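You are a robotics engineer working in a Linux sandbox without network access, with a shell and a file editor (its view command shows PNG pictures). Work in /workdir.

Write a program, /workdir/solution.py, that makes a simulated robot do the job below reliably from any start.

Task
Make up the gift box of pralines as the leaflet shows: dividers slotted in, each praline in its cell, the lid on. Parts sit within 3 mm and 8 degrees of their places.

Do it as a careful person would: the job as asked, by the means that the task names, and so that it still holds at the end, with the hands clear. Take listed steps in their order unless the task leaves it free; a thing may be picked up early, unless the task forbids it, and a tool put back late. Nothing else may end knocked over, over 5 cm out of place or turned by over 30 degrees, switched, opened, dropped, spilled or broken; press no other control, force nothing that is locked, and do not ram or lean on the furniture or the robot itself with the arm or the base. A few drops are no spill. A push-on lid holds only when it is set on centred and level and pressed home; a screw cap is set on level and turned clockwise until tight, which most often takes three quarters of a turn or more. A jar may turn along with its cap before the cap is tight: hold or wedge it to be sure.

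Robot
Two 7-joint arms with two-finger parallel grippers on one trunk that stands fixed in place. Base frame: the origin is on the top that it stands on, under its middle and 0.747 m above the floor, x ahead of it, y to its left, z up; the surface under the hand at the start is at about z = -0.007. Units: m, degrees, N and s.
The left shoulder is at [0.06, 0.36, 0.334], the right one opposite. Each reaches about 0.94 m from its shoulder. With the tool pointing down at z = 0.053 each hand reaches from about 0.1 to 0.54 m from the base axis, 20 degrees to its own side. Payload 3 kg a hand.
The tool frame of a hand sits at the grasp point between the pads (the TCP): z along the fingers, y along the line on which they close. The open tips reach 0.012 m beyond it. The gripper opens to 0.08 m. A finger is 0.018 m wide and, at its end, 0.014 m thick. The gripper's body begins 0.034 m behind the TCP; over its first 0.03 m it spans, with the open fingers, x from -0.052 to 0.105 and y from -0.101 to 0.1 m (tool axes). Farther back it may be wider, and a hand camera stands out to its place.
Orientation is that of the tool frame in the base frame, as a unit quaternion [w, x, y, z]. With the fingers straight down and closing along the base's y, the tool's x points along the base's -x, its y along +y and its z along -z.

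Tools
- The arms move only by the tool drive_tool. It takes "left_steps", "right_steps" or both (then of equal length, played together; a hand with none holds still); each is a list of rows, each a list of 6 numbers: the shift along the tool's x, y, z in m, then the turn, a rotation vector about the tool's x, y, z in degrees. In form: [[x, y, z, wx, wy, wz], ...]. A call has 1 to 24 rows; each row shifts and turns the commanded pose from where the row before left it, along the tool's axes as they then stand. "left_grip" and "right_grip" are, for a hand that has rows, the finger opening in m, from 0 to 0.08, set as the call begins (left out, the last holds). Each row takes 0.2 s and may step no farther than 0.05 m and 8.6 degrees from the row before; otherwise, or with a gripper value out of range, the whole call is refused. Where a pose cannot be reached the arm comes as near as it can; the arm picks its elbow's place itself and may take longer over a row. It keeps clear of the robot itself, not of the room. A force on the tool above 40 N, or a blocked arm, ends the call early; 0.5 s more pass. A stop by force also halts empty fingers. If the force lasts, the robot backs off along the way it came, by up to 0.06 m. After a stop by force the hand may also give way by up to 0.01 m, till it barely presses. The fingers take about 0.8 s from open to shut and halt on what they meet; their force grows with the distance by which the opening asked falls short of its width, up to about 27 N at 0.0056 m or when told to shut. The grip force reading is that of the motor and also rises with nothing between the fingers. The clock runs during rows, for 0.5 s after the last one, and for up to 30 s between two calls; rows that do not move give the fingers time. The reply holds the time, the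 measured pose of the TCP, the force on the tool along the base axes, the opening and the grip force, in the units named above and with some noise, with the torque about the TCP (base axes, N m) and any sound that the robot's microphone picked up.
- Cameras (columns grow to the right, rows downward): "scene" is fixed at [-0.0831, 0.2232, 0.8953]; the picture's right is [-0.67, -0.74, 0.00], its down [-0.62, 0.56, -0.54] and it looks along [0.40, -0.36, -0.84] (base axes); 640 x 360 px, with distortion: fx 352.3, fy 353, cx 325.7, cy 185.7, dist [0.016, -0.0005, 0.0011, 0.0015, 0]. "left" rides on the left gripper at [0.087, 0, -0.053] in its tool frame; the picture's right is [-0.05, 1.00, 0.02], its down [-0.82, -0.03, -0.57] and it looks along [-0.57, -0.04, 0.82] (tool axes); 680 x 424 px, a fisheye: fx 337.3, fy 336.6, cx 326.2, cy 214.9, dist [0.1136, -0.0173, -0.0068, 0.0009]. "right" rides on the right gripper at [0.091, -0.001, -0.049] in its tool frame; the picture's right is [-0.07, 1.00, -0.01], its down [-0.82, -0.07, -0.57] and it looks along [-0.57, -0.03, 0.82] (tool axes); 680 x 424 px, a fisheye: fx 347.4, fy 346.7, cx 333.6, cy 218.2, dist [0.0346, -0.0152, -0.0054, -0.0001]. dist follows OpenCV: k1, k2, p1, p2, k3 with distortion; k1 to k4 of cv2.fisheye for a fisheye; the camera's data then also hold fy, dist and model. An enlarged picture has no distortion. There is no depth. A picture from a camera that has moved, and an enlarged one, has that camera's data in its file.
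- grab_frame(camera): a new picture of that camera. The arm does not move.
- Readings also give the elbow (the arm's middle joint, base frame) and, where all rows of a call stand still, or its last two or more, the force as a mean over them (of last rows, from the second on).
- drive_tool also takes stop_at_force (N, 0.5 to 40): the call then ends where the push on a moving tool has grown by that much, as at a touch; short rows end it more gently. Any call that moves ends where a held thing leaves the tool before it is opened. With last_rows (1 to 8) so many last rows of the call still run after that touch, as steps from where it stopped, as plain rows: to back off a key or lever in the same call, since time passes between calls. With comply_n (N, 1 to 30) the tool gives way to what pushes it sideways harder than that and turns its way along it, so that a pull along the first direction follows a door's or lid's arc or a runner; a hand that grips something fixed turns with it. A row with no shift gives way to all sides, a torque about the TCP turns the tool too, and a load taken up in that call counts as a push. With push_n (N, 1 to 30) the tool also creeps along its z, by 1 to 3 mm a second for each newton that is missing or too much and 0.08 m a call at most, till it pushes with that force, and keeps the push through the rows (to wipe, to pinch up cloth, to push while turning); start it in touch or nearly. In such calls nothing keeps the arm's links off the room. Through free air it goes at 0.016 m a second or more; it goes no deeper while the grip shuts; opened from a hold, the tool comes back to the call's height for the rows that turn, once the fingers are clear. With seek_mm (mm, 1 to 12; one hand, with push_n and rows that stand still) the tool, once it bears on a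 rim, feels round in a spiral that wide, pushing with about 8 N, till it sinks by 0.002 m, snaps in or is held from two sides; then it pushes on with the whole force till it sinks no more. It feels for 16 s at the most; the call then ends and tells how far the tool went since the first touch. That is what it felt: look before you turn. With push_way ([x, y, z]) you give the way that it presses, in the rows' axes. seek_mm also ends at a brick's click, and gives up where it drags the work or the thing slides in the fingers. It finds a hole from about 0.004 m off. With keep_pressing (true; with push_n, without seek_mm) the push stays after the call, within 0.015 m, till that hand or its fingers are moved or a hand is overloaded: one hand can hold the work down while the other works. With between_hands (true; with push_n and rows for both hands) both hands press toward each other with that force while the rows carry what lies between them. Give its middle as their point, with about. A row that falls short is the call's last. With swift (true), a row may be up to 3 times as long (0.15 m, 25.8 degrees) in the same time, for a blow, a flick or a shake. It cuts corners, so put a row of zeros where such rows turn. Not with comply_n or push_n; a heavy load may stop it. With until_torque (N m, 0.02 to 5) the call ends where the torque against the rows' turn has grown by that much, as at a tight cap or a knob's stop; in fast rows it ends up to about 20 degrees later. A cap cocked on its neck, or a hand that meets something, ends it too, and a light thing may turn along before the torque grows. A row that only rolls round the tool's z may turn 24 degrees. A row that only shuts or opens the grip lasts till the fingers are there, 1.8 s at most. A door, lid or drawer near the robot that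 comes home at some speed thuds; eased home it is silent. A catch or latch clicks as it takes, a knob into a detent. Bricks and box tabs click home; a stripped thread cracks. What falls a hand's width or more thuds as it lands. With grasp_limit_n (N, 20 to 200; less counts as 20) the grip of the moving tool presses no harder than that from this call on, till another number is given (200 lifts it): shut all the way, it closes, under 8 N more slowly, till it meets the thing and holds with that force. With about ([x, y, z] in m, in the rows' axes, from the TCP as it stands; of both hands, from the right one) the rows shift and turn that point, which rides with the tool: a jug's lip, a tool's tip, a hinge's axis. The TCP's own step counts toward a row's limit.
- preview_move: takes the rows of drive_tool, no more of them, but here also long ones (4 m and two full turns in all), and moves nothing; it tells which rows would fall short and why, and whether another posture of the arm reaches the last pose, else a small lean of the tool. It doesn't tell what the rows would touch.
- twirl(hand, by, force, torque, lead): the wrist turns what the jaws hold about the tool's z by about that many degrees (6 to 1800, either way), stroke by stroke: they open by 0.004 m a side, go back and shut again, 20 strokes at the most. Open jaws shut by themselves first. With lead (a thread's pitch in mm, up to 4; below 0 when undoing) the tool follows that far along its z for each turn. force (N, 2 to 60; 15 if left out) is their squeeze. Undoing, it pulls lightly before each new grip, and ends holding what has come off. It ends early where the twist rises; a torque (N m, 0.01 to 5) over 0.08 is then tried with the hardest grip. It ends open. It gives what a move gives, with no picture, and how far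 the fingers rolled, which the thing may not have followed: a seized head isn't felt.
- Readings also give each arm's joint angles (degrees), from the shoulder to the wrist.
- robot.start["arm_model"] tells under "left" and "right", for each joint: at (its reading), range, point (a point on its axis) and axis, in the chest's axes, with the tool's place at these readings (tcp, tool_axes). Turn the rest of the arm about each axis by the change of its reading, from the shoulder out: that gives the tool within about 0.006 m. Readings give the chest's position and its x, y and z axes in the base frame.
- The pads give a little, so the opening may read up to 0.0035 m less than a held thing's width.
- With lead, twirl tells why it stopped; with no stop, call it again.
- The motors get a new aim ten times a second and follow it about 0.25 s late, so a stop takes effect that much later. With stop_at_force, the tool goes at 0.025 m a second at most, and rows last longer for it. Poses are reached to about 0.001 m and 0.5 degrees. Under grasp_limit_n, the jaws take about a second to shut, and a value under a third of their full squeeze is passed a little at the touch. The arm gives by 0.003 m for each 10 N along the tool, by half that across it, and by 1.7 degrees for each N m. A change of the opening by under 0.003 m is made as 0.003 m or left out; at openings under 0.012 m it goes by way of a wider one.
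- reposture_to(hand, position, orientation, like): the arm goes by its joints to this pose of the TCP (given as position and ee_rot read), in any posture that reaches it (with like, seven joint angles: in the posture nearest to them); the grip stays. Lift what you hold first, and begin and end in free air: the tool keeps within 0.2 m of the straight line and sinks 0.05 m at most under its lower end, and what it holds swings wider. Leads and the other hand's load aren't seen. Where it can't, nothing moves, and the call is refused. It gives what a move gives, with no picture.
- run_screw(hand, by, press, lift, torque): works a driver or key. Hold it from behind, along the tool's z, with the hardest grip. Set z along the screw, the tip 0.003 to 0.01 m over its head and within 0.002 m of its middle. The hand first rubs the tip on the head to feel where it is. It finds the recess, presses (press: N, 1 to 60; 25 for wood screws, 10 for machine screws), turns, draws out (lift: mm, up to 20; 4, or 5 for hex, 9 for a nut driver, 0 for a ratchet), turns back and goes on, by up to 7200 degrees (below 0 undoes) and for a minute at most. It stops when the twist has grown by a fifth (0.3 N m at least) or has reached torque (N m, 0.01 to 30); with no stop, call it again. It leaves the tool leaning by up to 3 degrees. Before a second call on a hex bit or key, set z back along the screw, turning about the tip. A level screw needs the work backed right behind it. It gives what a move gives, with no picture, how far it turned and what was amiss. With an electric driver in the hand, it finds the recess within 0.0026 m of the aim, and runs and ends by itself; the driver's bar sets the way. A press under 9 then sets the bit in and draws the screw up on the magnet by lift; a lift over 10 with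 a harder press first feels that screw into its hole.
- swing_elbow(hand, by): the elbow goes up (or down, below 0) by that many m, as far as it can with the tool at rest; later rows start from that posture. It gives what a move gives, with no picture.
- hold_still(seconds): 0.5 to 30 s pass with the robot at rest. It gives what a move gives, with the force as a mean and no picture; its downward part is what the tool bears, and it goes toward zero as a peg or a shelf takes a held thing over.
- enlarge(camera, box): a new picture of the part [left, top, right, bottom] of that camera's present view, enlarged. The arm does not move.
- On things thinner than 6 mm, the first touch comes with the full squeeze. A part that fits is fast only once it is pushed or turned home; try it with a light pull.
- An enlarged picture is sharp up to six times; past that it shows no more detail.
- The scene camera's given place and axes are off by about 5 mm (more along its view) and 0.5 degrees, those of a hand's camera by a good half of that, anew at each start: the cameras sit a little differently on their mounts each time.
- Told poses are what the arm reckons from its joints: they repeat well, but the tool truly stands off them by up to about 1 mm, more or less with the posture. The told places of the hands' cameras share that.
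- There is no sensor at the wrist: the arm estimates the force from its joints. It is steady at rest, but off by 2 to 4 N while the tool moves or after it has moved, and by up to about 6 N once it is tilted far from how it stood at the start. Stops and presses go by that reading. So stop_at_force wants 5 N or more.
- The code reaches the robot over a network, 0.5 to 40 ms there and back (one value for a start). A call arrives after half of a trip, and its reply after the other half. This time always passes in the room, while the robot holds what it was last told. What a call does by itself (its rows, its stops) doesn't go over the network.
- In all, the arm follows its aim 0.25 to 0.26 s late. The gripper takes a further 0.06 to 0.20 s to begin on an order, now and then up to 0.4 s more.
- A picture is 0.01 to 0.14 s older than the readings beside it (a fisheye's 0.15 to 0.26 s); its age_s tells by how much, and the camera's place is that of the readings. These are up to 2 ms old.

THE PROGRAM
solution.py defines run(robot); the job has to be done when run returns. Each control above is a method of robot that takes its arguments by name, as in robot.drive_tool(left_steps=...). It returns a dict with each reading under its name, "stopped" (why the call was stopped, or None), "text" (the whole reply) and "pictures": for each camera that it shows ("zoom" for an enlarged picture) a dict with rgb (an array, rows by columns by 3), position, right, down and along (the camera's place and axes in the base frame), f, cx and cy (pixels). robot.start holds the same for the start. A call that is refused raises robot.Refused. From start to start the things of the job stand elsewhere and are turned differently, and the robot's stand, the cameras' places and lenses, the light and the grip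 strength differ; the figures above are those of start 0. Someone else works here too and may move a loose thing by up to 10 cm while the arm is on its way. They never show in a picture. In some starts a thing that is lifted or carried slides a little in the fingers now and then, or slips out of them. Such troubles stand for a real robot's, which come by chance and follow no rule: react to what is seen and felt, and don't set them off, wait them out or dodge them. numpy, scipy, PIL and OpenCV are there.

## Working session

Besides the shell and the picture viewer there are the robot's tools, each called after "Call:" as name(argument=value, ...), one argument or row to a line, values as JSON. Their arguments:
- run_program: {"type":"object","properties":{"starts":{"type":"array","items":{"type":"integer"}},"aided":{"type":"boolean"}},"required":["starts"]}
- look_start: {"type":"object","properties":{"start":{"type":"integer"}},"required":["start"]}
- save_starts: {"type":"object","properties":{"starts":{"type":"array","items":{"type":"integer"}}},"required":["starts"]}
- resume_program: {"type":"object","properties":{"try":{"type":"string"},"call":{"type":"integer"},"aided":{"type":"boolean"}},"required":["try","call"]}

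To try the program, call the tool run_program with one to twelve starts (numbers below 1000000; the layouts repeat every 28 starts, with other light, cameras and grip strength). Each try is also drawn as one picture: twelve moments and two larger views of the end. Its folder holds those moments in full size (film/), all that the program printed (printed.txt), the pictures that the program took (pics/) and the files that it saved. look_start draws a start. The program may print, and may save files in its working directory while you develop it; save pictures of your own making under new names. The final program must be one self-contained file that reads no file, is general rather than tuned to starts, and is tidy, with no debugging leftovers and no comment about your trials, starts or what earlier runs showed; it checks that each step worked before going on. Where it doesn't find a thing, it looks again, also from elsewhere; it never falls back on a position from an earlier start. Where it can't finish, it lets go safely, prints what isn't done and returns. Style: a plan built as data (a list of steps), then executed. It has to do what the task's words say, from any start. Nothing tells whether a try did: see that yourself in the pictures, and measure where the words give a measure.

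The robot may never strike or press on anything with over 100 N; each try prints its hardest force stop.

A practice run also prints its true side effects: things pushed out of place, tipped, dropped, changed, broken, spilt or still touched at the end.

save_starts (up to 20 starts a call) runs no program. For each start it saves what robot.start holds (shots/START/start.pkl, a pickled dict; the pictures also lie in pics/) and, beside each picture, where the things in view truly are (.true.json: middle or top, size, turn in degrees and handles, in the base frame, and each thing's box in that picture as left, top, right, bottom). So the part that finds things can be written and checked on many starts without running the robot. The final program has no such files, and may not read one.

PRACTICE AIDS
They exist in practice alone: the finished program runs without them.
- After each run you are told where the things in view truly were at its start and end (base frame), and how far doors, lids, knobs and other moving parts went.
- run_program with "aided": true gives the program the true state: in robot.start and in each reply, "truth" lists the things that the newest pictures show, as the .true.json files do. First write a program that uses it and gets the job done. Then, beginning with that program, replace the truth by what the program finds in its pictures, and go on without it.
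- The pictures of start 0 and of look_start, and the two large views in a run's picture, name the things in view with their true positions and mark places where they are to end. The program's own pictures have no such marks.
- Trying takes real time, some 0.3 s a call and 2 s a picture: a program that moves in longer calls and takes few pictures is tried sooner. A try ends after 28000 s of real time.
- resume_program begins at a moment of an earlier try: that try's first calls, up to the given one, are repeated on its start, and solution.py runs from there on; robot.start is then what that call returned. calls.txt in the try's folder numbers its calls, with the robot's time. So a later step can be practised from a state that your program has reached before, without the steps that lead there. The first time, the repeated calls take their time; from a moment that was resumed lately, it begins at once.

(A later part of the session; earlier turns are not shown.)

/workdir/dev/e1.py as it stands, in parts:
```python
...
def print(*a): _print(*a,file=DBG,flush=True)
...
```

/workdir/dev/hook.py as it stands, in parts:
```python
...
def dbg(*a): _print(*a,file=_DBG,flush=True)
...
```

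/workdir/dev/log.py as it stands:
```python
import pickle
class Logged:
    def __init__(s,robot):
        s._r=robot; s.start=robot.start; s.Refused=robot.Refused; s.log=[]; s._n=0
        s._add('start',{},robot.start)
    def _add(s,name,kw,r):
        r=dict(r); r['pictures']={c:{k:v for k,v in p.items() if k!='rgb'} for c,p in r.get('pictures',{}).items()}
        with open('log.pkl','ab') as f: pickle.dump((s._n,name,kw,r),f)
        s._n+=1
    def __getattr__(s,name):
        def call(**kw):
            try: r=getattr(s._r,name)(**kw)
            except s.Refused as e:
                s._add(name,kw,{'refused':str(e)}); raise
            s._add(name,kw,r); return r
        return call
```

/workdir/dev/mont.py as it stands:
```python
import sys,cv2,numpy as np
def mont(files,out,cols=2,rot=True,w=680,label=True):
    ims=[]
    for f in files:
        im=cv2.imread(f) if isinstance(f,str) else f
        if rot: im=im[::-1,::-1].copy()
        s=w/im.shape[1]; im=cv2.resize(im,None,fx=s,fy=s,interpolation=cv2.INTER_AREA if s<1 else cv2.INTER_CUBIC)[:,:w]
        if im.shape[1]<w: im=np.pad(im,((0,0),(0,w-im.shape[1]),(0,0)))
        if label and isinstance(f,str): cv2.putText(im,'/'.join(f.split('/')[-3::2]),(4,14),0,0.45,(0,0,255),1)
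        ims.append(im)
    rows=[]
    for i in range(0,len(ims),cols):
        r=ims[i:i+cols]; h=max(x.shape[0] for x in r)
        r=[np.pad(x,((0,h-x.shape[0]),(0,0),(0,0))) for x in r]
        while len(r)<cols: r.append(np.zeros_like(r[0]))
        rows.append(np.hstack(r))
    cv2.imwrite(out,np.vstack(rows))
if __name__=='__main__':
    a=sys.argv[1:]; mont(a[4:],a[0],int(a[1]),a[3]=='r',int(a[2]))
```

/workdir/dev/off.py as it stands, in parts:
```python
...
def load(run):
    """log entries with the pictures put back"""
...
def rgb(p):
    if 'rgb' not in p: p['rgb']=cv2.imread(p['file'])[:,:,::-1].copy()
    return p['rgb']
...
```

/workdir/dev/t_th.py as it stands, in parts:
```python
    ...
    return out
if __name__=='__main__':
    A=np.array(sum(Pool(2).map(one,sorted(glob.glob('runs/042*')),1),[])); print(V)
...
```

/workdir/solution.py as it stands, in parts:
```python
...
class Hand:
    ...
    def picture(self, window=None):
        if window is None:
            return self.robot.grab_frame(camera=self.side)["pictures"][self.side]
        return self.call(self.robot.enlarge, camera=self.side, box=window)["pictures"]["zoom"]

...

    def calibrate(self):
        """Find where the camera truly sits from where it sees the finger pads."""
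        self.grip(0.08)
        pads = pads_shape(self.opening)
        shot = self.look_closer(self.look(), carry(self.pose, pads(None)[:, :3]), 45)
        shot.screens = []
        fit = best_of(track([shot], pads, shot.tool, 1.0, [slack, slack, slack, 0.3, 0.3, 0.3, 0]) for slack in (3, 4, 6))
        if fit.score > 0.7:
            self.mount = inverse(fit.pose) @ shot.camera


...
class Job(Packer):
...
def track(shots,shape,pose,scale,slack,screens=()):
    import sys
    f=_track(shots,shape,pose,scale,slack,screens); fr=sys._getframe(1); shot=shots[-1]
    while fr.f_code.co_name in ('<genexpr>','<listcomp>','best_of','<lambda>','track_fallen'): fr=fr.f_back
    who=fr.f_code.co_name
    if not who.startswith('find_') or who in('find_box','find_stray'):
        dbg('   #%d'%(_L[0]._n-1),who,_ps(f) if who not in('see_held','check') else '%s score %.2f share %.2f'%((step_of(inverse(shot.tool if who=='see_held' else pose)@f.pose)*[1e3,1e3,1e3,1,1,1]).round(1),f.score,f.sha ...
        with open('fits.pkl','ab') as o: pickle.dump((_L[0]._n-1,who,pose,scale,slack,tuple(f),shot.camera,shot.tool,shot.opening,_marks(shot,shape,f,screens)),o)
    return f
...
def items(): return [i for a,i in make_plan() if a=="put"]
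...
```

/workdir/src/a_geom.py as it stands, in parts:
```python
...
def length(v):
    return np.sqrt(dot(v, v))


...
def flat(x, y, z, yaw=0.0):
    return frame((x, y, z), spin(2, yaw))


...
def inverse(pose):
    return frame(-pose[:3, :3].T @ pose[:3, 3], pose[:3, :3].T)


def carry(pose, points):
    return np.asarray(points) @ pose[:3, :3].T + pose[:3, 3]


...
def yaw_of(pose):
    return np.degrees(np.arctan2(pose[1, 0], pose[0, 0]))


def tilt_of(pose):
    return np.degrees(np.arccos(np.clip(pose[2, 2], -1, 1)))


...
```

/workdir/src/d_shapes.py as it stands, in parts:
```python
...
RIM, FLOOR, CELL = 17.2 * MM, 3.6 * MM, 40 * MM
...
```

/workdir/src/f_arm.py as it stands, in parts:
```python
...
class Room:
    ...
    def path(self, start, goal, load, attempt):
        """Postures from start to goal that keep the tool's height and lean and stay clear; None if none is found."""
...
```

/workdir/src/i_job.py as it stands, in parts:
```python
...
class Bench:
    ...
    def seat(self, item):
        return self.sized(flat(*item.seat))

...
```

View /workdir/v/a.png

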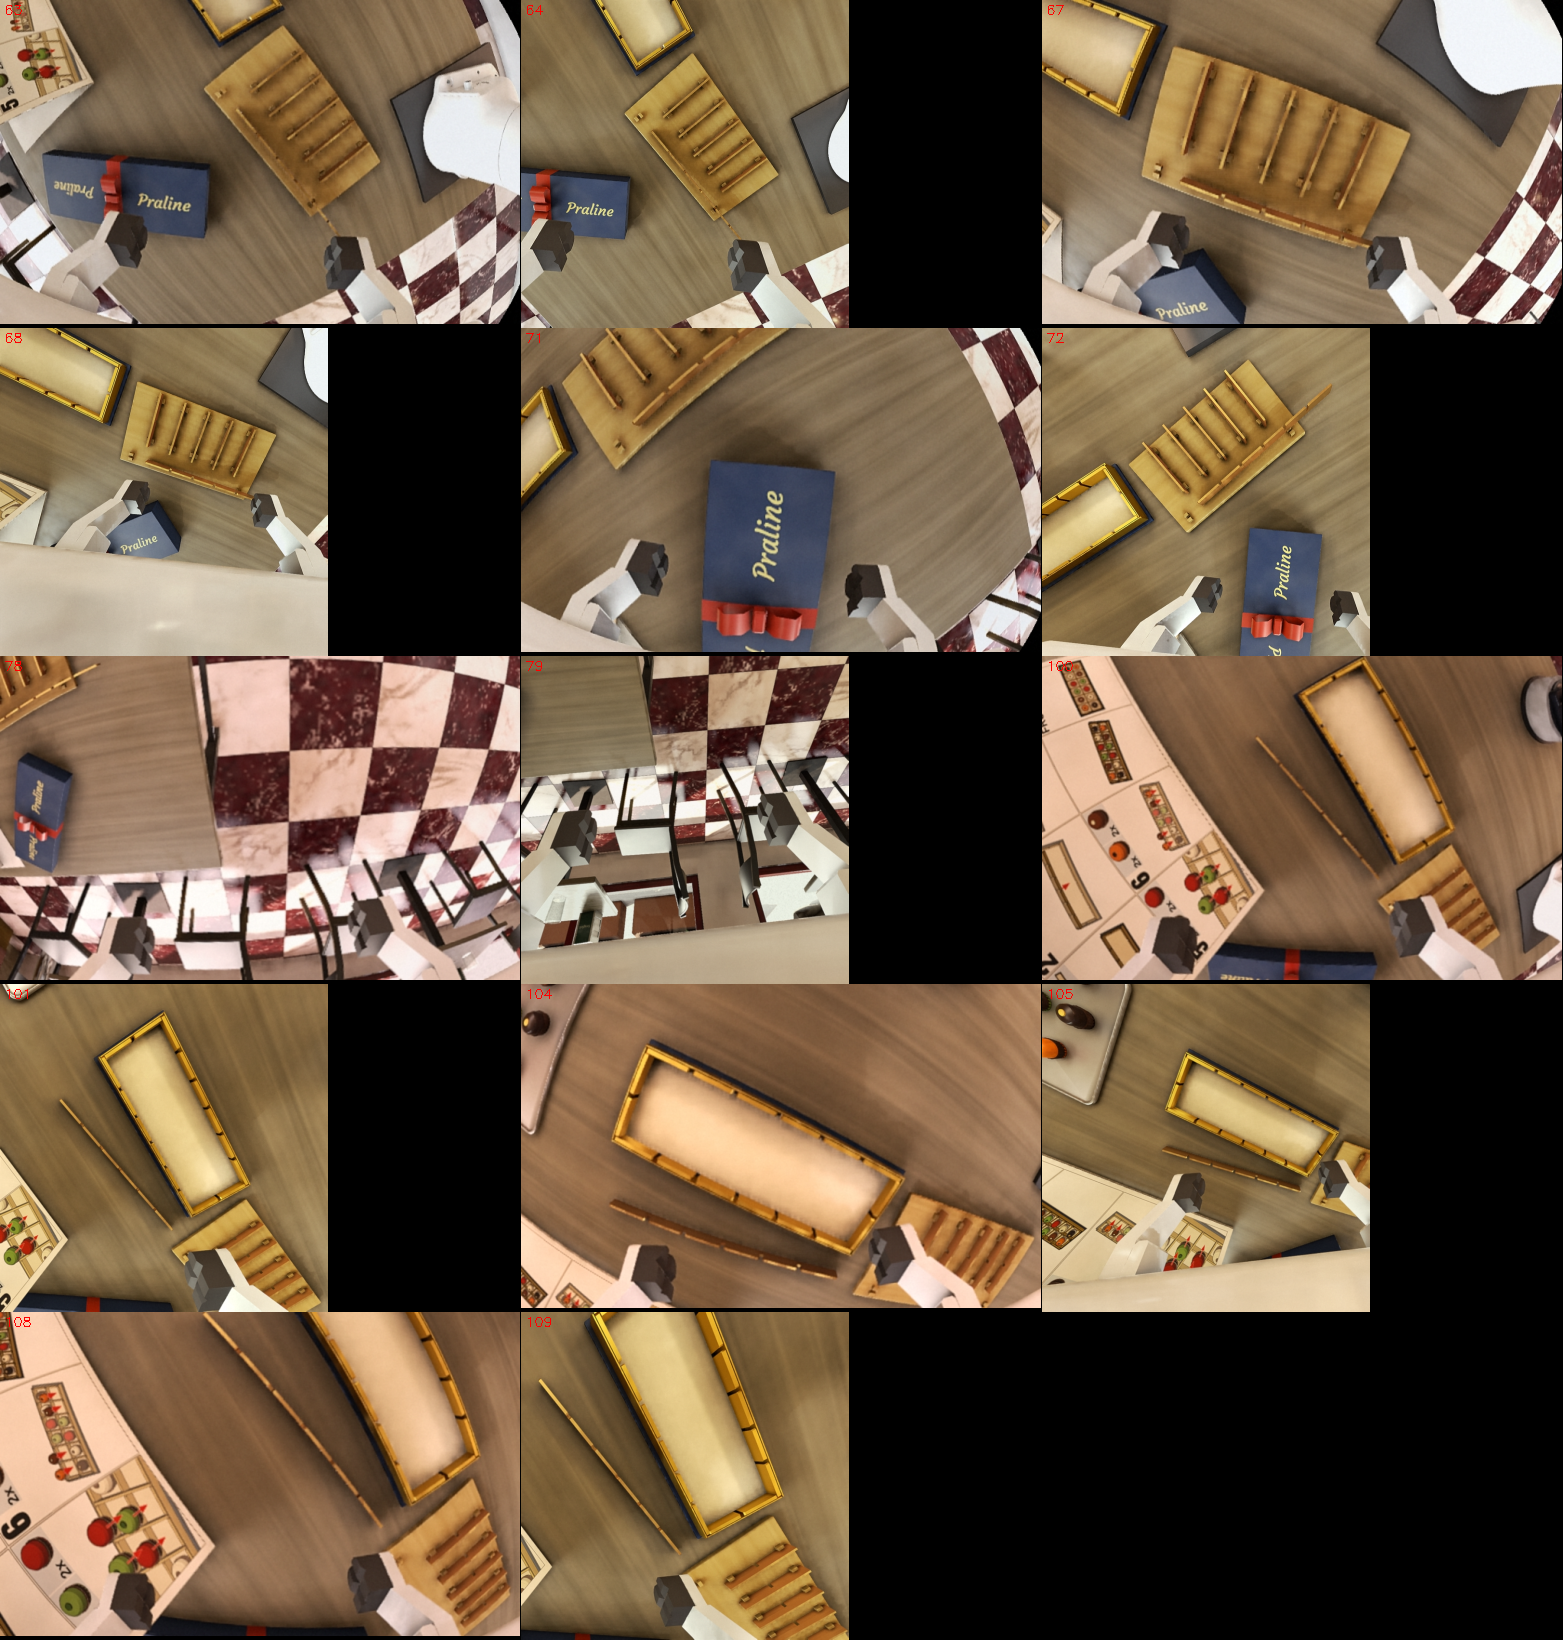

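```bash
cd /workdir; cat src/b_shot.py src/c_track.py; nproc
```

```text
# ---------------------------------------------------------------- pictures

TONES = np.array([[0.33, 1.0, 0.5], [0.5, -1.0, 0.5], [0.17, 0.0, -1.0]], np.float32)
BRIGHT, RED, YELLOW = np.eye(3)
ANY = np.zeros(3)


def pierced(eye, points, blocks):
    """Which of the sight lines from the eye to the points pass through a block [low, high]."""
    hit = np.zeros(points.shape[:-1], bool)
    sight = points - eye
    limit = 1 - 0.6 * MM / length(sight)
    pace = 1 / np.where(sight == 0, 1e-12, sight)
    for low, high in blocks:
        a, b = (low - eye) * pace, (high - eye) * pace
        enter, leave = np.minimum(a, b).max(-1), np.maximum(a, b).min(-1)
        hit |= (enter < leave) & (leave > 0) & (enter < limit)
    return hit


def gripper_blocks(opening):
    finger = np.array([[[-11, -1, -8], [11, 16, 14]], [[-11, 5, -20], [11, 30, -4]],
                       [[-13, 15, -36], [13, 48, -14]]]) * MM + [0, opening / 2, 0]
    return np.vstack([finger, finger * [1, -1, 1], np.array([[[-52, -101, -64], [34, 101, -32]]]) * MM])


def told_camera(picture):
    axes = np.column_stack([picture[k] for k in ("right", "down", "along")])
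    return frame(picture["position"], Rotation.from_matrix(axes).as_matrix())


class Shot:
    """A picture as log brightness, redness and yellowness, with its camera and what blocks its view."""

    def __init__(self, picture, tool, mount, opening):
        self.camera = tool @ mount
        self.eye, self.tool, self.opening = self.camera[:3, 3], tool, opening
        self.focal = np.array([picture["f"], picture.get("fy", picture["f"])])
        self.middle = np.array([picture["cx"], picture["cy"]])
        self.fisheye = picture.get("dist")
        self.smooth = cv2.GaussianBlur(np.asarray(picture["rgb"], np.float32), (0, 0), 0.6)
        self.tones = np.log(self.smooth + 25) @ TONES
        self.screens = [(tool, gripper_blocks(opening))]

    def pixels(self, points):
        local = carry(inverse(self.camera), points)
        if self.fisheye is None:
            return local[..., :2] / np.maximum(local[..., 2:], 1e-3) * self.focal + self.middle
        angle = np.minimum(np.arctan2(length(local[..., :2]), local[..., 2]), 1.5)
        bent = angle * np.polyval([*self.fisheye[::-1], 1], angle ** 2)
        return unit(local[..., :2]) * bent[..., None] * self.focal + self.middle

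    def sample(self, pixels, image=None):
        image = self.tones if image is None else image
        grid = pixels.astype(np.float32).reshape(len(pixels), -1, 2)
        values = cv2.remap(image, grid, None, cv2.INTER_CUBIC, borderMode=cv2.BORDER_REPLICATE)
        return values.reshape(pixels.shape[:-1] + image.shape[2:])

    def colour(self, points):
        """The tones at some points, against the white of the fingers."""
        fingers = [(8.85 * MM, side * (self.opening / 2 + y * MM), z * MM)
                   for side in (1, -1) for y, z in ((12, -4), (12, 0), (12, 4), (14, -9), (18, -14))]
        return np.subtract(*(np.median(self.sample(self.pixels(some)), 0) for some in (points, carry(self.tool, fingers))))

    def sees(self, points, screens=()):
        pixels = self.pixels(points)
        seen = ((pixels > 3) & (pixels < np.array(self.tones.shape[1::-1]) - 4)).all(-1)
        seen &= unit(points - self.eye) @ self.camera[:3, 2] > 0.55
        for pose, blocks in [*self.screens, *screens]:
            back = inverse(pose)
            seen[seen] = ~pierced(carry(back, self.eye), carry(back, points[seen]), blocks)
        return seen

    def plan(self, low, high, z, pitch):
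        """The picture laid on a level plane: its points, their tones and which of them are seen."""
        x, y = np.meshgrid(np.arange(low[0], high[0], pitch), np.arange(low[1], high[1], pitch))
        points = np.stack([x, y, np.full_like(x, z)], -1)
        spread = 0.35 * pitch * self.focal[0] / max(self.eye[2] - z, 0.05)
        return points, self.sample(self.pixels(points), cv2.GaussianBlur(self.tones, (0, 0), spread)), self.sees(points)


# ---------------------------------------------------------------- fitting shapes to pictures
# A shape is a function of the eye's place that gives short pieces of edge, one a row: the piece's
# middle, its run, and the tone that is greater on its left as the eye sees it.

Fit = namedtuple("Fit", "pose scale score share")


def edges(corners, tone, closed=False, pitch=4 * MM):
    corners = np.asarray(corners, float)
    pieces = []
    for a, b in zip(corners, np.roll(corners, -1, 0) if closed else corners[1:]):
        count = max(1, round(length(b - a) / pitch))
        middles = a + np.outer((np.arange(count) + 0.5) / count, b - a)
        pieces.append(np.hstack([middles, np.tile(np.r_[(b - a) / count, tone], (count, 1))]))
    return np.vstack(pieces)


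def outline(eye, corners, tone, pitch=4 * MM):
    """The outline of a convex body, with the body on its left."""
    along = unit(corners.mean(0) - eye)
    right = unit(np.cross(along, [0.31, 0.95, 0.02]))
    sight = corners - eye
    view = np.column_stack([sight @ right, sight @ np.cross(along, right)]) / np.maximum(sight @ along, MM)[:, None]
    order = cv2.convexHull(1000 * view.astype(np.float32), clockwise=True, returnPoints=False)[:, 0]
    return edges(corners[order], tone, True, pitch)


def rectangle(x, y, z):
    return np.array([[x, y, z], [-x, y, z], [-x, -y, z], [x, -y, z]])


def corners_of(block):
    return np.array(list(itertools.product(*np.transpose(block))))


def unhidden(eye, pieces, blocks):
    return pieces[~pierced(eye, pieces[:, :3], blocks)]


def moved(shape, pose):
    """A shape that lies at a pose in another frame."""
    def pieces_at(eye):
        pieces = shape(carry(inverse(pose), eye))
        return np.hstack([carry(pose, pieces[:, :3]), pieces[:, 3:6] @ pose[:3, :3].T, pieces[:, 6:]])
    return pieces_at


def toned(steps, tones):
    """How far steps in tone go the expected way; where none is expected, any way counts."""
    return np.where(tones.any(-1), dot(steps, tones), 0.7 * length(steps))


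class Trace:
    """Pieces of edge as a shot shows them, in pixels, and how they flow as their shape moves."""

    def __init__(self, shot, pieces, placed):
        points, self.shot, self.tones = pieces[:, :3], shot, pieces[:, 6:].astype(np.float32)
        self.middles = shot.pixels(placed(points))
        self.runs = 10 * (shot.pixels(placed(points + 0.1 * pieces[:, 3:6])) - self.middles)
        self.normals = unit(self.runs[:, ::-1] * [1, -1])
        self.flow = 100 * np.stack([shot.pixels(placed(points, 0.01 * e)) - self.middles for e in np.eye(7)], 1)
        self.span = np.sqrt(dot(self.flow, self.flow).sum(1).mean())

    def merits(self, moves, spread):
        """How well each move lays the pieces on edges, in a picture blurred to suit the moves' spread."""
        some = np.random.default_rng(0).permutation(len(self.middles))[:200]
        width = max(0.8, 0.12 * spread * self.span)
        soft = cv2.GaussianBlur(self.shot.tones, (0, 0), 0.7 * width)
        places = self.middles[some] + np.tensordot(moves, self.flow[some], (1, 1))
        left, right = (cv2.remap(soft, np.float32(places + k * self.normals[some]), None, cv2.INTER_LINEAR, borderMode=cv2.BORDER_REPLICATE)
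                       for k in (width, -width))
        step = toned(left - right, self.tones[some])
        return (step / (np.abs(step) + 0.15)).mean(1)

    def profiles(self, reach=10):
        """Across each piece: its flow, the edge strength (0 but at its peaks) and the peaks' offsets."""
        across = np.arange(-reach - 2, reach + 3)
        grid = self.middles[:, None] + across[:, None] * self.normals[:, None]
        colour = sum(self.shot.sample(grid + k * self.runs[:, None], self.shot.smooth) for k in (-0.375, -0.125, 0.125, 0.375)) / 4
        slope = ((colour[:, 2:] - colour[:, :-2]) / (cv2.GaussianBlur(colour, (17, 1), 4)[:, 1:-1] + 25)) @ TONES
        step = toned(slope, self.tones[:, None])
        before, here, after = step[:, :-2], step[:, 1:-1], step[:, 2:]
        peak = (here > before) & (here >= after) & (here > 0)
        offsets = across[2:-2] + np.where(peak, 0.5 * (after - before) / np.maximum(2 * here - before - after, 1e-6), 0)
        return dot(self.flow, self.normals[:, None]), np.where(peak, here ** 2 / (here ** 2 + 0.05 ** 2), 0), offsets


def likeliest_move(traces):
    """A narrowing random search for the move, in standard deviations, that lays most pieces on edges."""
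    dice = np.random.default_rng(0)
    best, spread = np.zeros((1, 7)), 1.3
    while spread * max(trace.span for trace in traces) > 1.5:
        moves = np.vstack([best, best[dice.integers(len(best), size=1200)] + spread * dice.normal(size=(1200, 7))])
        merit = np.mean([trace.merits(moves, spread) for trace in traces], 0) - 0.001 * dot(moves, moves)
        best, spread = moves[np.argsort(-merit)[:25]], 0.62 * spread
    return best[0]


def track(shots, shape, pose, scale, slack, screens=()):
    """Fit a shape near a pose; slack is the doubt in its shift (mm), its turn (degrees) and its scale."""
    slack, move = np.multiply(slack, [MM, MM, MM, 1, 1, 1, 1]), np.zeros(7)

    def placed(points, more=0):
        step = (move + more) * slack
        return carry(pose @ nudge(step), points * scale * (1 + step[6]))

    for stage in range(3):
        drawn = [shape(carry(inverse(pose @ nudge(move * slack)), shot.eye) / scale) for shot in shots]
        seen = [pieces[shot.sees(placed(pieces[:, :3]), screens)] for shot, pieces in zip(shots, drawn)]
        traces = [Trace(shot, pieces, placed) for shot, pieces in zip(shots, seen) if len(pieces) > 7]
        if not traces:
            return Fit(pose, scale, 0.0, 0.0)
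        if stage == 0:
            move = likeliest_move(traces)
            continue
        rates, strength, offsets = map(np.concatenate, zip(*(trace.profiles() for trace in traces)))
        change = np.zeros(7)
        for width in (3.0, 2.5, 2.0, 1.5, 1.2, 1.2)[stage - 1:]:
            support = strength * np.exp(-0.5 * ((offsets - (rates @ change)[:, None]) / width) ** 2)
            weights, found = support.max(1), offsets[np.arange(len(rates)), support.argmax(1)]
            stiffness = rates.T @ (0.3 * weights[:, None] * rates) + np.eye(7)
            change = np.linalg.solve(stiffness, rates.T @ (0.3 * weights * found) - move)
        move = move + change
    return Fit(pose @ nudge(move * slack), scale * (1 + move[6] * slack[6]), weights.mean(), len(rates) / sum(map(len, drawn)))


def search(shot, stencil, z, around, span, yaws):
    """Likely level poses of a thing from its top view: stencil lists (x0, x1, y0, y1, yellowness) in mm."""
    pitch, half = 3 * MM, 56
    points, tones, seen = shot.plan(np.subtract(around[:2], span + half * pitch), np.add(around[:2], span + half * pitch), z, pitch)
    if seen.sum() < 500:
        return []
    seen = seen.astype(np.float32)
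    image = (tones[..., 2] - np.median(tones[seen > 0, 2])) * seen
    y, x = np.mgrid[-3 * half:3 * half + 1, -3 * half:3 * half + 1]
    drawn = np.zeros(x.shape + (2,), np.float32)
    for x0, x1, y0, y1, value in stencil:
        drawn[(x >= x0) & (x <= x1) & (y >= y0) & (y <= y1)] = value, 1
    drawn = cv2.GaussianBlur(drawn, (0, 0), 2.5)

    def summed(a, b):
        return cv2.matchTemplate(a, np.ascontiguousarray(b), cv2.TM_CCORR)

    found = []
    for yaw in yaws:
        copy = cv2.warpAffine(drawn, cv2.getRotationMatrix2D((3 * half, 3 * half), -yaw, 1), x.shape)[::3, ::3]
        pattern, area = copy[..., 0], copy[..., 1]
        count = np.maximum(summed(seen, area), 1)
        a, b = summed(image, area) / count, summed(seen, pattern) / count
        spread = np.abs(summed(image ** 2, area) / count - a * a) * np.abs(summed(seen, pattern ** 2) / count - b * b)
        likeness = (summed(image, pattern) / count - a * b) / np.sqrt(spread + 0.0005) * (count / area.sum()) ** 0.3
        _, merit, _, (column, row) = cv2.minMaxLoc(likeness)
        found.append((merit, *points[row + half, column + half, :2], yaw))
    return sorted(found, reverse=True)


2
```

```bash
cd /workdir; cat src/d_shapes.py; cat dev/lib.py dev/log.py | head -c 2500
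```

```text
# ---------------------------------------------------------------- the things, at their usual size
# A thing's frame lies under its middle, with x along its length. Their common scale is measured.

def block(x, y, low, high):
    return np.array([[-x, -y, low], [x, y, high]]) * MM


def both_ways(blocks):
    return np.vstack([blocks, blocks * [-1, -1, 1]])


RIM, FLOOR, CELL = 17.2 * MM, 3.6 * MM, 40 * MM
FLANGE, WALL = block(130.6, 50.7, 0, 3.5), block(126.5, 46.6, 3.5, 16.7)
BOX_SIDES = both_ways(np.array([[[120, -46, 3], [126, 46, 16.5]], [[-126, 40, 3], [126, 46, 16.5]]]) * MM)
BOX_STENCIL = [(-145, 145, -64, 64, 0), (-128, 128, -48, 48, 1), (-118, 118, -38, 38, 0.2)]
LONG, SHORT = block(123.15, 1.5, 0, 13.3), block(43.25, 1.5, 0, 13.3)
BOARD = block(119.3, 66.8, 0, 7.4)
RACK_SEATS = [flat(0, 53.7 * MM, 7.4 * MM)] + [flat(k * 38.1 * MM, -18.2 * MM, 7.4 * MM, 90) for k in range(-2, 3)]
POSTS = np.array([carry(seat @ frame((side * (33 if k else 101) * MM, 0, 0)), block(4, 6.5, 0, 6.3))
                  for k, seat in enumerate(RACK_SEATS) for side in (1, -1)])
RACK_STENCIL = [(-135, 135, -82, 82, 0), (-118, 118, -66, 66, 0.4)]
LID = block(130.5, 50.4, 0, 32.4)
KNOT, BOW = block(12, 6, 33.4, 51), block(11, 39, 33.4, 54.5)
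LID_STENCIL = [(-150, 150, -70, 70, 1), (-132, 132, -52, 52, 0), (-11, 11, -52, 52, 1.2)]
TRAY_FLOOR = 4 * MM
PRALINE = block(13, 13, 0, 25.7)
LEAFLET_FACE = turned(0, 60)
LEAFLET = np.array([[-200, 0, -4], [200, 287, 0]]) * MM
LEAFLET_BERTH, TRAY_BERTH = np.array([[-270, -70, 0], [270, 220, 4]]) * MM, block(40, 40, 0, 4)


def box_outline(eye):
    lip = edges(rectangle(119.9, 40, 16.7) * MM, -YELLOW, True)
    return np.vstack([outline(eye, corners_of(WALL), YELLOW),
                      unhidden(eye, outline(eye, corners_of(FLANGE), -YELLOW), [WALL]),
                      lip[np.cross(lip[:, 3:6], eye - lip[:, :3])[:, 2] < 0],
                      unhidden(eye, edges(rectangle(119.65, 39.75, 4.2) * MM, -YELLOW, True), BOX_SIDES)])


def box_shape(eye):
    """From nearby the box also shows a dark seam between its wall and its liner."""
    return np.vstack([box_outline(eye), edges(rectangle(124.55, 44.6, 17.2) * MM, -BRIGHT, True),
                      edges(rectangle(123.7, 43.7, 16.85) * MM, BRIGHT, True)])


def divider_shape(body):
    """Its outline, which tapers downward, and the upper edges of its ends and notches, which look darker than its top."""
    x, y, z = body[1] * [1, 0.92, 1]
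    bevel, faces = (1.5 * MM, [x, 78 * MM, 38 * MM, -2 * MM]) if body is LONG else (0, [x])
    corners = np.vstack([rectangle(x, 0.78 * y, 0), rectangle(x, y, z - bevel), rectangle(x - bevel, y, z)])

    def shape(eye):
        return np.vstack([outline(eye, corners, YELLOW, 2 * MM), *(
            edges([[side * face, side * k * y, z - bevel] for k in (0.8, -0.8)], -BRIGHT, pitch=0.4 * MM)
            for face in faces for side in (1, -1) if 4 * MM < side * eye[0] - face < 2 * eye[2])])
    return shape


def notch_spots(body):
    """Spots in a divider's middle plane that lie in its notches."""
    along, height = (np.arange(-80, 81, 40), 10.5) if body is LONG else ([0], 2.8)
    return np.array([(x + dx, 0, height + dz) for x in along for dx in (-0.7, 0, 0.7) for dz in (-1, 0, 1)]) * MM


def rack_shape(filled):
    board = np.vstack([corners_of(BOARD + np.outer((1, -1), bevel) * 1.3 * MM) for bevel in ((1, 1, 0), (0, 0, 1))])
    dividers = [moved(divider_shape(SHORT if k else LONG), RACK_SEATS[k]) for k in filled]
    cores = [carry(RACK_SEATS[k], (SHORT if k else LONG) + [[0.3 * MM], [-0.3 * MM]]) for k in filled]
    return lambda eye: unhidden(eye, np.vstack([outline(eye, board, ANY), *(shape(eye)[::2] for shape in dividers)]), cores)


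def divided_box_shape(seats):
    dividers = [moved(divider_shape(SHORT), flat(*seat)) for seat in seats]
    return lambda eye: np.vstack([box_shape(eye), *(unhidden(eye, shape(eye)[::3], BOX_SIDES) for shape in dividers)])


def rack_stencil(filled):
    bars = [np.sort(carry(RACK_SEATS[k], SHORT if k else LONG), 0) / MM for k in filled]
    return RACK_STENCIL + [(low[0] - 1, high[0] + 1, low[1] - 1, high[1] + 1, 1) for low, high in bars]


def lid_shape(eye):
    band = np.array([[10.8, -50.4, 1], [10.8, -50.4, 32.4], [10.8, -44, 32.4]]) * MM
    ribbon = np.vstack([edges(band * [x, y, 1], x * y * RED, pitch=2 * MM) for x in (1, -1) for y in (1, -1)])
    return np.vstack([unhidden(eye, outline(eye, corners_of(LID), -0.6 * (YELLOW + BRIGHT)), [BOW]),
                      unhidden(eye, ribbon, [LID, BOW])])


def rings(*sizes):
    a = np.radians(np.arange(0, 360, 12))
    return np.vstack([np.column_stack([r * np.cos(a), r * np.sin(a), np.full_like(a, z)]) for r, z in sizes]) * MM


# A flavour's tones against the white of the fingers, then its topping's brightness against the rest.
FLAVOURS = {"white": (0.04, 0.02, 0.12, -1.1), "dark": (-1.28, 0.15, 0.15, 1.05), "pistachio": (-0.32, -0.13, 0.52, -0.44),
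            "cherry": (-1.17, 1.22, 0.6, -0.1), "orange": (-0.4, 0.5, 0.84, -0.78), "milk": (-0.79, 0.39, 0.44, 0.9)}
SWEET = rings((12.43, 10.3), (12.43, 20.2), (11.2, 22.4), (7.9, 24.3), (3.2, 25.5))
TOPPING = rings((2.75, 24.6), (3.6, 25.8), (2.75, 27), (0.6, 27.6))


def praline_shape(flavour=None):
    """The dark cup, the sweet and its topping; a light sweet also shows at the foot of the cup, a dark one looks slimmer."""
    light, topping = (0, ANY) if flavour is None else (FLAVOURS[flavour][0] > -1, np.sign(FLAVOURS[flavour][3]) * BRIGHT)
    cup, sweet = (points * (1 if light else [0.985, 0.985, 1]) for points in (rings((12.4, 2.65 if light else 0.8), (13.7, 10.4)), SWEET))

    def shape(eye):
        pieces = [unhidden(eye, outline(eye, cup, -BRIGHT), [block(9, 9, 11, 24)]), outline(eye, sweet, RED if flavour == "cherry" else ANY)]
        return np.vstack(pieces + [outline(eye, TOPPING, topping)[::2]] * (flavour != "cherry"))
    return shape


def tumbled_shape(flavour):
    """A praline that lies anyhow, on any ground: its outlines, and the cup's rim where it crosses the sweet."""
    cup = rings((12.4, 0.8), (13.5, 10.4))
    rim = edges(rings((13.3, 10.4)), {"cherry": RED, "dark": -BRIGHT}.get(flavour, BRIGHT), True)

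    def shape(eye):
        pieces = [unhidden(eye, outline(eye, cup, ANY), [block(11, 11, 11, 24)]),
                  unhidden(eye, outline(eye, SWEET, ANY), [block(13, 13, 0, 11)]),
                  rim[dot(unit(rim[:, :2]), unit(eye - rim[:, :3])[:, :2]) > 0.25]]
        return np.vstack(pieces + [outline(eye, TOPPING, ANY)[::2]] * bool(flavour != "cherry" and unit(eye)[2] > 0.7))
    return shape


def leaflet_shape(eye):
    drawings = [(-145, 180, -11), (-48, 180, -11), (48, 177, -11), (145, 178, -11), (-48, 54, -11), (48, 65, -11), (145, 60, 0)]
    return np.vstack([edges(carry(LEAFLET_FACE @ flat(0, 143.5 * MM, 0), rectangle(200, 143.5, 0) * MM), BRIGHT - YELLOW, True, 15 * MM),
                      *(edges(carry(LEAFLET_FACE @ flat(x * MM, y * MM, 0, yaw), rectangle(42, 17, 0) * MM), -BRIGHT, True, 12 * MM)
                        for x, y, yaw in drawings)])


def pads_shape(opening):
    lines = [([[8.85, 9.6, -5.67], [8.85, 9.6, 9.54], [8.85, 1, 9.54]], -BRIGHT),
             ([[8.85, 13.1, 9.54], [8.85, 10.1, 9.54]], BRIGHT),
             ([[8.85, 1, -5.67], [8.85, 7.5, -5.67]], ANY),
             ([[-8.85, 1, -5.67], [-8.85, 7.5, -5.67]], ANY),
             ([[-8.85, 8.74, -5.67], [8.85, 8.74, -5.67]], -BRIGHT)]
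    pad = np.vstack([edges(np.array(line) * MM + [0, opening / 2, 0], tone, pitch=0.7 * MM) for line, tone in lines])
    return lambda eye: np.vstack([pad, pad * [1, -1, 1, -1, 1, -1, 1, 1, 1]])


import os; os.environ['OMP_NUM_THREADS']=os.environ['OPENBLAS_NUM_THREADS']='1'
import sys,glob,os,pickle,time
sys.path.insert(0,'/workdir/dev')
from off import load, rgb
from mont import mont
from scipy.optimize import least_squares
for _f in sorted(glob.glob('/workdir/src/*.py')): exec(compile(open(_f).read(),_f,'exec'))
np.set_printoptions(suppress=True,linewidth=170,precision=4)
def toolpose(r,side):
    q=r[side+'_ee_rot']; return frame(r[side+'_position'],Rotation.from_quat([*q[1:],q[0]]).as_matrix())
def shot(p,corr=np.eye(4)):
    rgb(p); s=p['cam']; t=toolpose(p['last'],s); return Shot(p,t,corr@inverse(t)@told_camera(p),p['last'][s+'_opening'])
def survey(i):
    L,P=load(glob.glob(f'/workdir/runs/00[678]_start{112+i}')[0]); return list({(t['name'],tuple(t['centre'])):t for e in L for t in e[3].get('truth',[])}.values()),[P[k] for k in sorted(P)]
def tonepic(t):
    return np.clip(np.exp(t@np.linalg.inv(TONES))-25,0,255).astype(np.uint8)[...,::-1].copy()
def label(im,s): cv2.putText(im,str(s),(4,14),0,0.45,(0,0,255),1); return im
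def marks(shot,shape,f,screens=()):
    pc=shape(carry(inverse(f.pose),shot.eye)/f.scale); pc=pc[shot.sees(carry(f.pose,pc[:,:3]*f.scale),screens)]
    if len(pc)<8: return None
    _,st,of=Trace(shot,pc,lambda p,m=0: carry(f.pose,p*f.scale)).profiles()
    return carry(f.pose,pc[:,:3]*f.scale),(st*np.exp(-.5*(of/1.2)**2)).max(1)
def overlay(s,ms,k=2,rot=True):
    im=cv2.resize(np.clip(s.smooth,0,255).astype(np.uint8)[...,::-1],None,fx=k,fy=k,interpolation=cv2.INTER_CUBIC)
    for m in ms:
        if m is None: continue
        for u,w in zip(s.pixels(m[0]),m[1]): cv2.circle(im,tuple(((u+.5)*k*16-8).astype(int).tolist()),16,(0,255,0) if w>.5 else (255,0,255),-1,cv2.LINE_AA,4)
    return im[::-1,::-1].copy() if rot else im
def ps(f): return 'p %s yaw %.1f zrow %s s %.4f score %.2f share %.2f'%((f.pose[:3,3]*1000).round(1),yaw_of(f.pose),f.pose[2,:3].round(2),f.scale,f.score,f.share)
if os.path.exists('/workdir/v/a.png'): os.remove('/workdir/v/a.png')
def fitdims(views,make,dims,fixed,rounds=3,mirror=(0,1),pw=1.0):
    """views: (shot,pose,scale,slack); dims name->mm, the name starts with its axis"""
    dims=dict(dims); free=[k for k in dims if k not in fixed]
    for it in range(rounds):
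        sh=make(dims); fits=[track(s,sh,p,sc,sl) for s,p,sc,sl in views]
        n=len(free); H=np.eye(n)*pw; g=np.zeros(n)
        for (s,p,sc,sl),f in zip(views,fits):
            if f.marks is None: continue
            pts,uv,nr,w=f.
```

```bash
cd /workdir; cat dev/log.py | head -c 1500; cat dev/off.py | head -c 1500; ls runs/044_start160 | head; ls runs/044_start160/pics | head -4; python - <<'E' | head -c 1200
import sys; sys.path.insert(0,'dev')
from lib import *
L,P=load('runs/044_start160'); e=L[100]; print(type(e),len(e),e[0],e[2] if not isinstance(e[2],dict) else list(e[2])); print(e[3].get('truth',[None])[0]); print(len(e[3].get('truth',[])))
E
```

```text
import pickle
class Logged:
    def __init__(s,robot):
        s._r=robot; s.start=robot.start; s.Refused=robot.Refused; s.log=[]; s._n=0
        s._add('start',{},robot.start)
    def _add(s,name,kw,r):
        r=dict(r); r['pictures']={c:{k:v for k,v in p.items() if k!='rgb'} for c,p in r.get('pictures',{}).items()}
        with open('log.pkl','ab') as f: pickle.dump((s._n,name,kw,r),f)
        s._n+=1
    def __getattr__(s,name):
        def call(**kw):
            try: r=getattr(s._r,name)(**kw)
            except s.Refused as e:
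                s._add(name,kw,{'refused':str(e)}); raise
            s._add(name,kw,r); return r
        return call
import pickle,glob,os,sys,cv2,numpy as np
from scipy.spatial.transform import Rotation as Rot
np.set_printoptions(suppress=True,linewidth=170,precision=4)
def load(run):
    """log entries with the pictures put back"""
    L=[]
    with open(f'{run}/log.pkl','rb') as f:
        while True:
            try: L.append(pickle.load(f))
            except EOFError: break
    files=sorted([f for f in glob.glob(f'{run}/pics/*.png') if not os.path.basename(f).startswith('000')],key=lambda f:int(os.path.basename(f).split('_')[0]))
    k=max(0,len(files)-sum(len(r.get('pictures',{})) for n,name,kw,r in L[1:])); out={}
    last=None
    for n,name,kw,r in L:
        if 'left_position' in r: last=r
        for c,p in r.get('pictures',{}).items():
            if name=='start': p['file']=f'{run}/pics/000_{c}.png'
            elif k<len(files):
                p['file']=files[k]; k+=1
                p['cam']=kw['camera']; p['reply']=r; p['last']=last; p['n']=n; out[int(os.path.basename(p['file']).split('_')[0])]=p
    return L,out
def rgb(p):
    if 'rgb' not in p: p['rgb']=cv2.imread(p['file'])[:,:,::-1].copy()
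    return p['rgb']
def proj(p,X):
    c=(X-p['position'])@np.array([p['right'],p['down'],p['along']]).T
    return c[...,:2]/c[...,2:]*p['f']+[p['cx'],p['cy']]
def crop(p,x0,y0,w,h,s=4,grid=10):
    im=cv2.resize(rgb(p)[y0:y0+h,x0:x0+w,::-1],None,fx=s,fy=s,interpolation=cv2.INTER_CUBIC)
    for x in range((x0//grid+1)*grid,x0+w,grid):
        X=int((x-x0+.5)*s); cv2.line(im,(X,0),(calls.txt
dbg.txt
film
film.png
fits.pkl
log.pkl
pics
printed.txt
solution.py
000_left.json
000_left.png
000_right.json
000_right.png
<class 'tuple'> 4 100 ['right_steps', 'right_grip']
{'name': 'long praline box', 'centre': [0.22, -0.052, 0.002], 'size': [0.254, 0.099, 0.017], 'yaw': 12.0, 'tilt': 0, 'foot_top_z': [-0.007, 0.01]}
16
```

```bash
cd /workdir; cat > dev/replay.py <<'E'
"""replay.py RUNDIRNAME: replays a try and saves the state and the views of each find_stray"""
import os; os.environ['OMP_NUM_THREADS']=os.environ['OPENBLAS_NUM_THREADS']='1'
import sys,pickle,tempfile; sys.path.insert(0,'/workdir/dev')
from off import load,rgb
import numpy as np
d='/workdir/runs/'+sys.argv[1]; L,P=load(d); os.chdir(tempfile.mkdtemp())
G={'__name__':'sol'}; exec(compile(open(d+'/solution.py').read().replace("with open('fits.pkl','ab') as o:","if 0:").replace("with open('log.pkl','ab') as f:","if 0:"),'sol','exec'),G)
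class Done(BaseException): pass
class R:
    class Refused(Exception): pass
    def __init__(s):
        s.start=L[0][3]; s.n=1; [rgb(p) for p in s.start['pictures'].values()]
    def __getattr__(s,name):
        def call(**kw):
            if s.n>=len(L) or L[s.n][1]!=name: raise Done(s.n,name)
            r=dict(L[s.n][3]); s.n+=1
            if 'refused' in r: raise s.Refused(r['refused'])
            if name in('grab_frame','enlarge'): r['pictures']={c:dict(p,rgb=rgb(dict(p))) for c,p in r['pictures'].items()}
            return r
        return call
robot=R(); cases=[]; cur=[None]; Job,Hand=G['Job'],G['Hand']; fs,lk=Job.find_stray,Hand.look
def look(self,window=None):
    s=lk(self,window)
    if cur[0] is not None and sys._getframe(1).f_code.co_name!='calibrate' and sys._getframe(2).f_code.co_name!='calibrate':
        e=L[robot.n-1]; p=list(e[3]['pictures'].values())[0]
        cur[0]['views'].append(dict(n=e[0],zoom=window is not None,pic={k:v for k,v in p.items() if k not in('rgb','reply','last')},tool=s.tool,mount=self.mount,opening=s.opening,truth=e[3].get('truth')))
    return s
def find_stray(self,item):
    cur[0]=c=dict(run=sys.argv[1],n=robot.n,item=tuple(item),pose=self.stray.pose.copy(),box=self.box,rack=self.rack,racked=list(self.racked),done=[tuple(i) for i in self.done],loose=[(p.name,p.pose) for p in self.loose if p is not self.stray],table=self.table,scale=self.scale,leaflet=tuple(self.leaflet),views=[],found=None)
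    cases.append(c)
    try: c['found']=fs(self,item); return c['found']
    finally: cur[0]=None
Hand.look=look; Job.find_stray=find_stray
try: G['run'](robot)
except Done as e: print('diverged',e)
print(sys.argv[1],robot.n,len(L),len(cases)); pickle.dump(cases,open('/workdir/dev/cases/'+sys.argv[1]+'.pkl','wb'))
E
mkdir -p dev/cases; grep -a 'END cpu' runs/044_*/dbg.txt; (for s in 160 164 165 166 167 149 157 162; do echo 044_start$s; done) | timeout 570 xargs -P2 -n1 python dev/replay.py 2>&1 | tail -20 | head -c 2000
```

```text
runs/044_start149/dbg.txt:END cpu 193
runs/044_start157/dbg.txt:END cpu 130
runs/044_start160/dbg.txt:END cpu 255
runs/044_start162/dbg.txt:END cpu 198
runs/044_start164/dbg.txt:END cpu 181
runs/044_start165/dbg.txt:END cpu 210
runs/044_start166/dbg.txt:END cpu 192
runs/044_start167/dbg.txt:END cpu 95
044_start164 1082 1082 25
044_start160 1528 1528 45
044_start165 1353 1353 35
044_start166 1341 1341 43
044_start167 611 611 10
```

```bash
cd /workdir; (for s in 149 157 162; do echo 044_start$s; done; echo 043_start65) | timeout 570 xargs -P2 -n1 python dev/replay.py 2>&1 | tail -5 | head -c 1000
cat > dev/cases.py <<'E'
from lib import *
def true_pose(t):
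    return t['centre'],t['yaw'],t.get('tilt',0)
def get_cases(pat='*'):
    out=[]
    for f in sorted(glob.glob('/workdir/dev/cases/%s.pkl'%pat)):
        cs=pickle.load(open(f,'rb')); run=os.path.basename(f)[:-4]; L,_=load('/workdir/runs/'+run)
        gave=[int(l.split('#')[1].split()[0]) for l in open('/workdir/runs/%s/dbg.txt'%run,errors='ignore') if 'GAVE UP' in l]
        for c in cs:
            name=c['item'][0]
            if 'divider' not in name or not c['views']: continue
            s=c['scale']; word=name.split()[0]+' gold'
            known=[carry(p,(0,0,.0066)) for nm,p in c['loose'] if nm==name]+[carry(c['box'],np.array([*seat[:2],FLOOR+.0066])*s) for nm,seat in c['done'] if nm==name]
            ts={tuple(t['centre']):t for v in c['views'] for t in (v['truth'] or []) if word in t['name']}
            ts=[t for t in ts.values() if all(length(np.subtract(t['centre'],k))>.005 for k in known) or t.get('tilt',0)>10]
            c['true']=sorted(ts,key=lambda t:length(np.subtract(t['centre'],c['pose'][:3,3]))); c['clean']=not gave or c['n']<gave[0]
            out.append(c)
    return out
def where(c,p):
    b=carry(inverse(c['box']),p); r=carry(inverse(c['rack']),p)
    return 'box' if abs(b[0])<.14 and abs(b[1])<.06 else 'rack' if abs(r[0])<.125 and abs(r[1])<.075 else 'table'
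def err(c,pose,t):
    """along, across, z, yaw, tilt errors of a foot pose"""
    m=carry(pose,(0,0,.0066)); d=carry(inverse(flat(*t['centre'],t['yaw'])),m)*1e3
    return np.r_[d,(yaw_of(pose)-t['yaw']+90)%180-90,tilt_of(pose)-t.get('tilt',0)]
if __name__=='__main__':
    last=None
    for c in get_cases(*sys.argv[1:]):
        if not c['clean']: continue
        t=c['true'][0] if c['true'] else None
        key=(c['run'],t and tuple(t['centre']))
        if key==last: continue
        last=key
        print(c['run'][-3:],c['n'],c['item'][0][0],len(c['views']),t and '%s t%d h%d'%(where(c,t['centre']),t.get('tilt',0),1e3*(t['centre'][2]-c['table'])),None if t is None or c['found'] is None else ' '.join('%d'%round(v) for v in err(c,c['found'],t)))
E
python dev/cases.py | head -c 5000
```

```text
044_start157 764 764 13
044_start149 1331 1331 37
043_start65 382 382 8
044_start162 1080 1080 18
t65 154 s 18 table t4 h6 2 -1 0 -90 0
t65 234 s 6 rack t90 h8 1 0 0 -30 -8
t65 254 s 6 rack t90 h8 1 1 -1 0 -7
149 58 l 12 rack t15 h16 183 -75 -12 -86 -7
149 137 l 6 box t3 h16 8 0 2 0 0
149 177 l 6 box t3 h16 0 1 1 0 0
149 233 l 6 box t3 h16 0 1 2 0 0
149 289 s 6 rack t90 h8 0 -2 1 -89 6
149 316 s 6 table t90 h0 -66 295 11 -1 -86
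157 58 l 6 table t4 h10 -1 0 2 1 3
157 117 s 6 rack t90 h7 -1 0 1 35 1
157 145 s 6 table t90 h0 0 -1 0 73 -10
157 197 s 6 table t0 h5 0 -1 2 90 1
157 262 s 12 rack t74 h9 1 0 3 -81 8
157 322 s 6 table t0 h5 0 0 1 90 2
157 381 s 12 rack t4 h12 -1 -1 2 -89 1
157 454 s 6 table t4 h5 0 0 4 -90 3
157 532 s 6 rack t90 h7 0 -1 0 17 -4
157 585 s 6 table t0 h5 0 -1 2 90 2
157 641 s 6 rack t100 h10 -1 1 2 -75 1
157 676 s 6 table t90 h0 1 -2 1 90 16
157 720 s 6 table t0 h5 0 0 2 -90 2
160 72 l 12 rack t96 h16 -1 -1 -1 0 -20
160 131 l 14 table t0 h6 31 -185 12 12 95
162 72 l 12 rack t0 h13 1 1 2 0 3
162 151 s 6 rack t90 h8 0 -1 1 0 -4
162 201 s 6 table t0 h5 0 1 2 -90 1
162 270 s 6 table t90 h0 2 0 2 -89 -19
162 320 s 6 table t0 h5 0 0 1 -90 1
162 379 s 12 rack t90 h8 -1 0 0 -82 1
162 430 s 6 table t90 h0 2 2 2 26 -17
162 456 s 12 table t90 h-739 -38 -457 751 16 -76
162 582 s 6 box t0 h9 -156 -4 2 -90 4
162 612 s 6 box t0 h9 44 -6 10 88 91
162 658 s 6 box t90 h17 0 0 2 -2 5
162 750 s 6 table t0 h5 0 0 2 -90 1
162 813 s 39 table t90 h0 None
162 1042 s 6 table t0 h5 -224 -16 10 -84 2
164 81 l 18 rack t0 h13 -25 0 1 0 5
164 153 l 6 box t3 h16 -3 0 1 0 0
164 212 s 6 rack t90 h8 0 -1 2 -70 15
164 240 s 6 table t90 h0 0 0 0 0 -4
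164 285 s 6 table t0 h5 0 -1 2 90 4
164 337 s 6 rack t90 h8 0 -1 1 6 11
164 390 s 6 table t0 h5 0 0 1 90 2
164 450 s 6 rack t64 h10 1 -2 1 -90 4
164 479 s 6 table t90 h0 1 -1 0 -18 3
164 532 s 6 table t0 h5 0 -1 1 90 3
164 597 s 18 box t22 h20 -141 313 -17 89 30
164 709 s 6 table t3 h21 45 -5 -4 89 0
164 739 s 6 table t3 h21 45 3 3 89 21
164 766 s 6 table t3 h21 43 -4 6 90 10
164 795 s 6 table t3 h21 45 -1 3 90 15
165 59 l 6 rack t4 h17 0 -1 1 0 0
165 119 s 12 rack t68 h11 0 -1 -2 89 7
165 198 s 12 rack t90 h8 0 1 -1 -48 0
165 257 s 6 table t0 h6 0 0 0 90 2
165 324 s 6 rack t0 h14 217 121 -2 -33 10
165 352 s 6 box t0 h10 167 -43 -3 0 10
165 406 s 6 box t0 h10 166 -46 -1 -1 15
165 433 s 6 box t8 h16 166 -43 -6 0 10
165 459 s 6 box t9 h18 167 -33 -8 2 8
165 485 s 6 box t9 h17 167 -28 -9 4 2
166 60 l 6 rack t2 h17 48 8 -13 0 50
166 97 l 6 table t0 h5 4 -57 7 -9 19
167 65 l 6 rack t0 h19 0 0 1 0 0
167 124 s 6 rack t71 h14 0 0 0 81 -2
167 152 s 6 table t90 h1 -1 0 0 -90 -8
167 192 s 6 table t0 h6 1 -1 0 90 3
167 261 s 6 rack t60 h12 0 1 -1 -90 -2
167 296 s 12 table t0 h6 0 0 2 -90 3
167 368 s 13 rack t0 h19 -1 1 1 -89 0
167 449 s 6 box t93 h16 0 0 0 -10 1
167 498 s 6 table t0 h6 1 0 0 -90 2
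167 568 s 6 rack t0 h14 -1 0 1 -90 1
```

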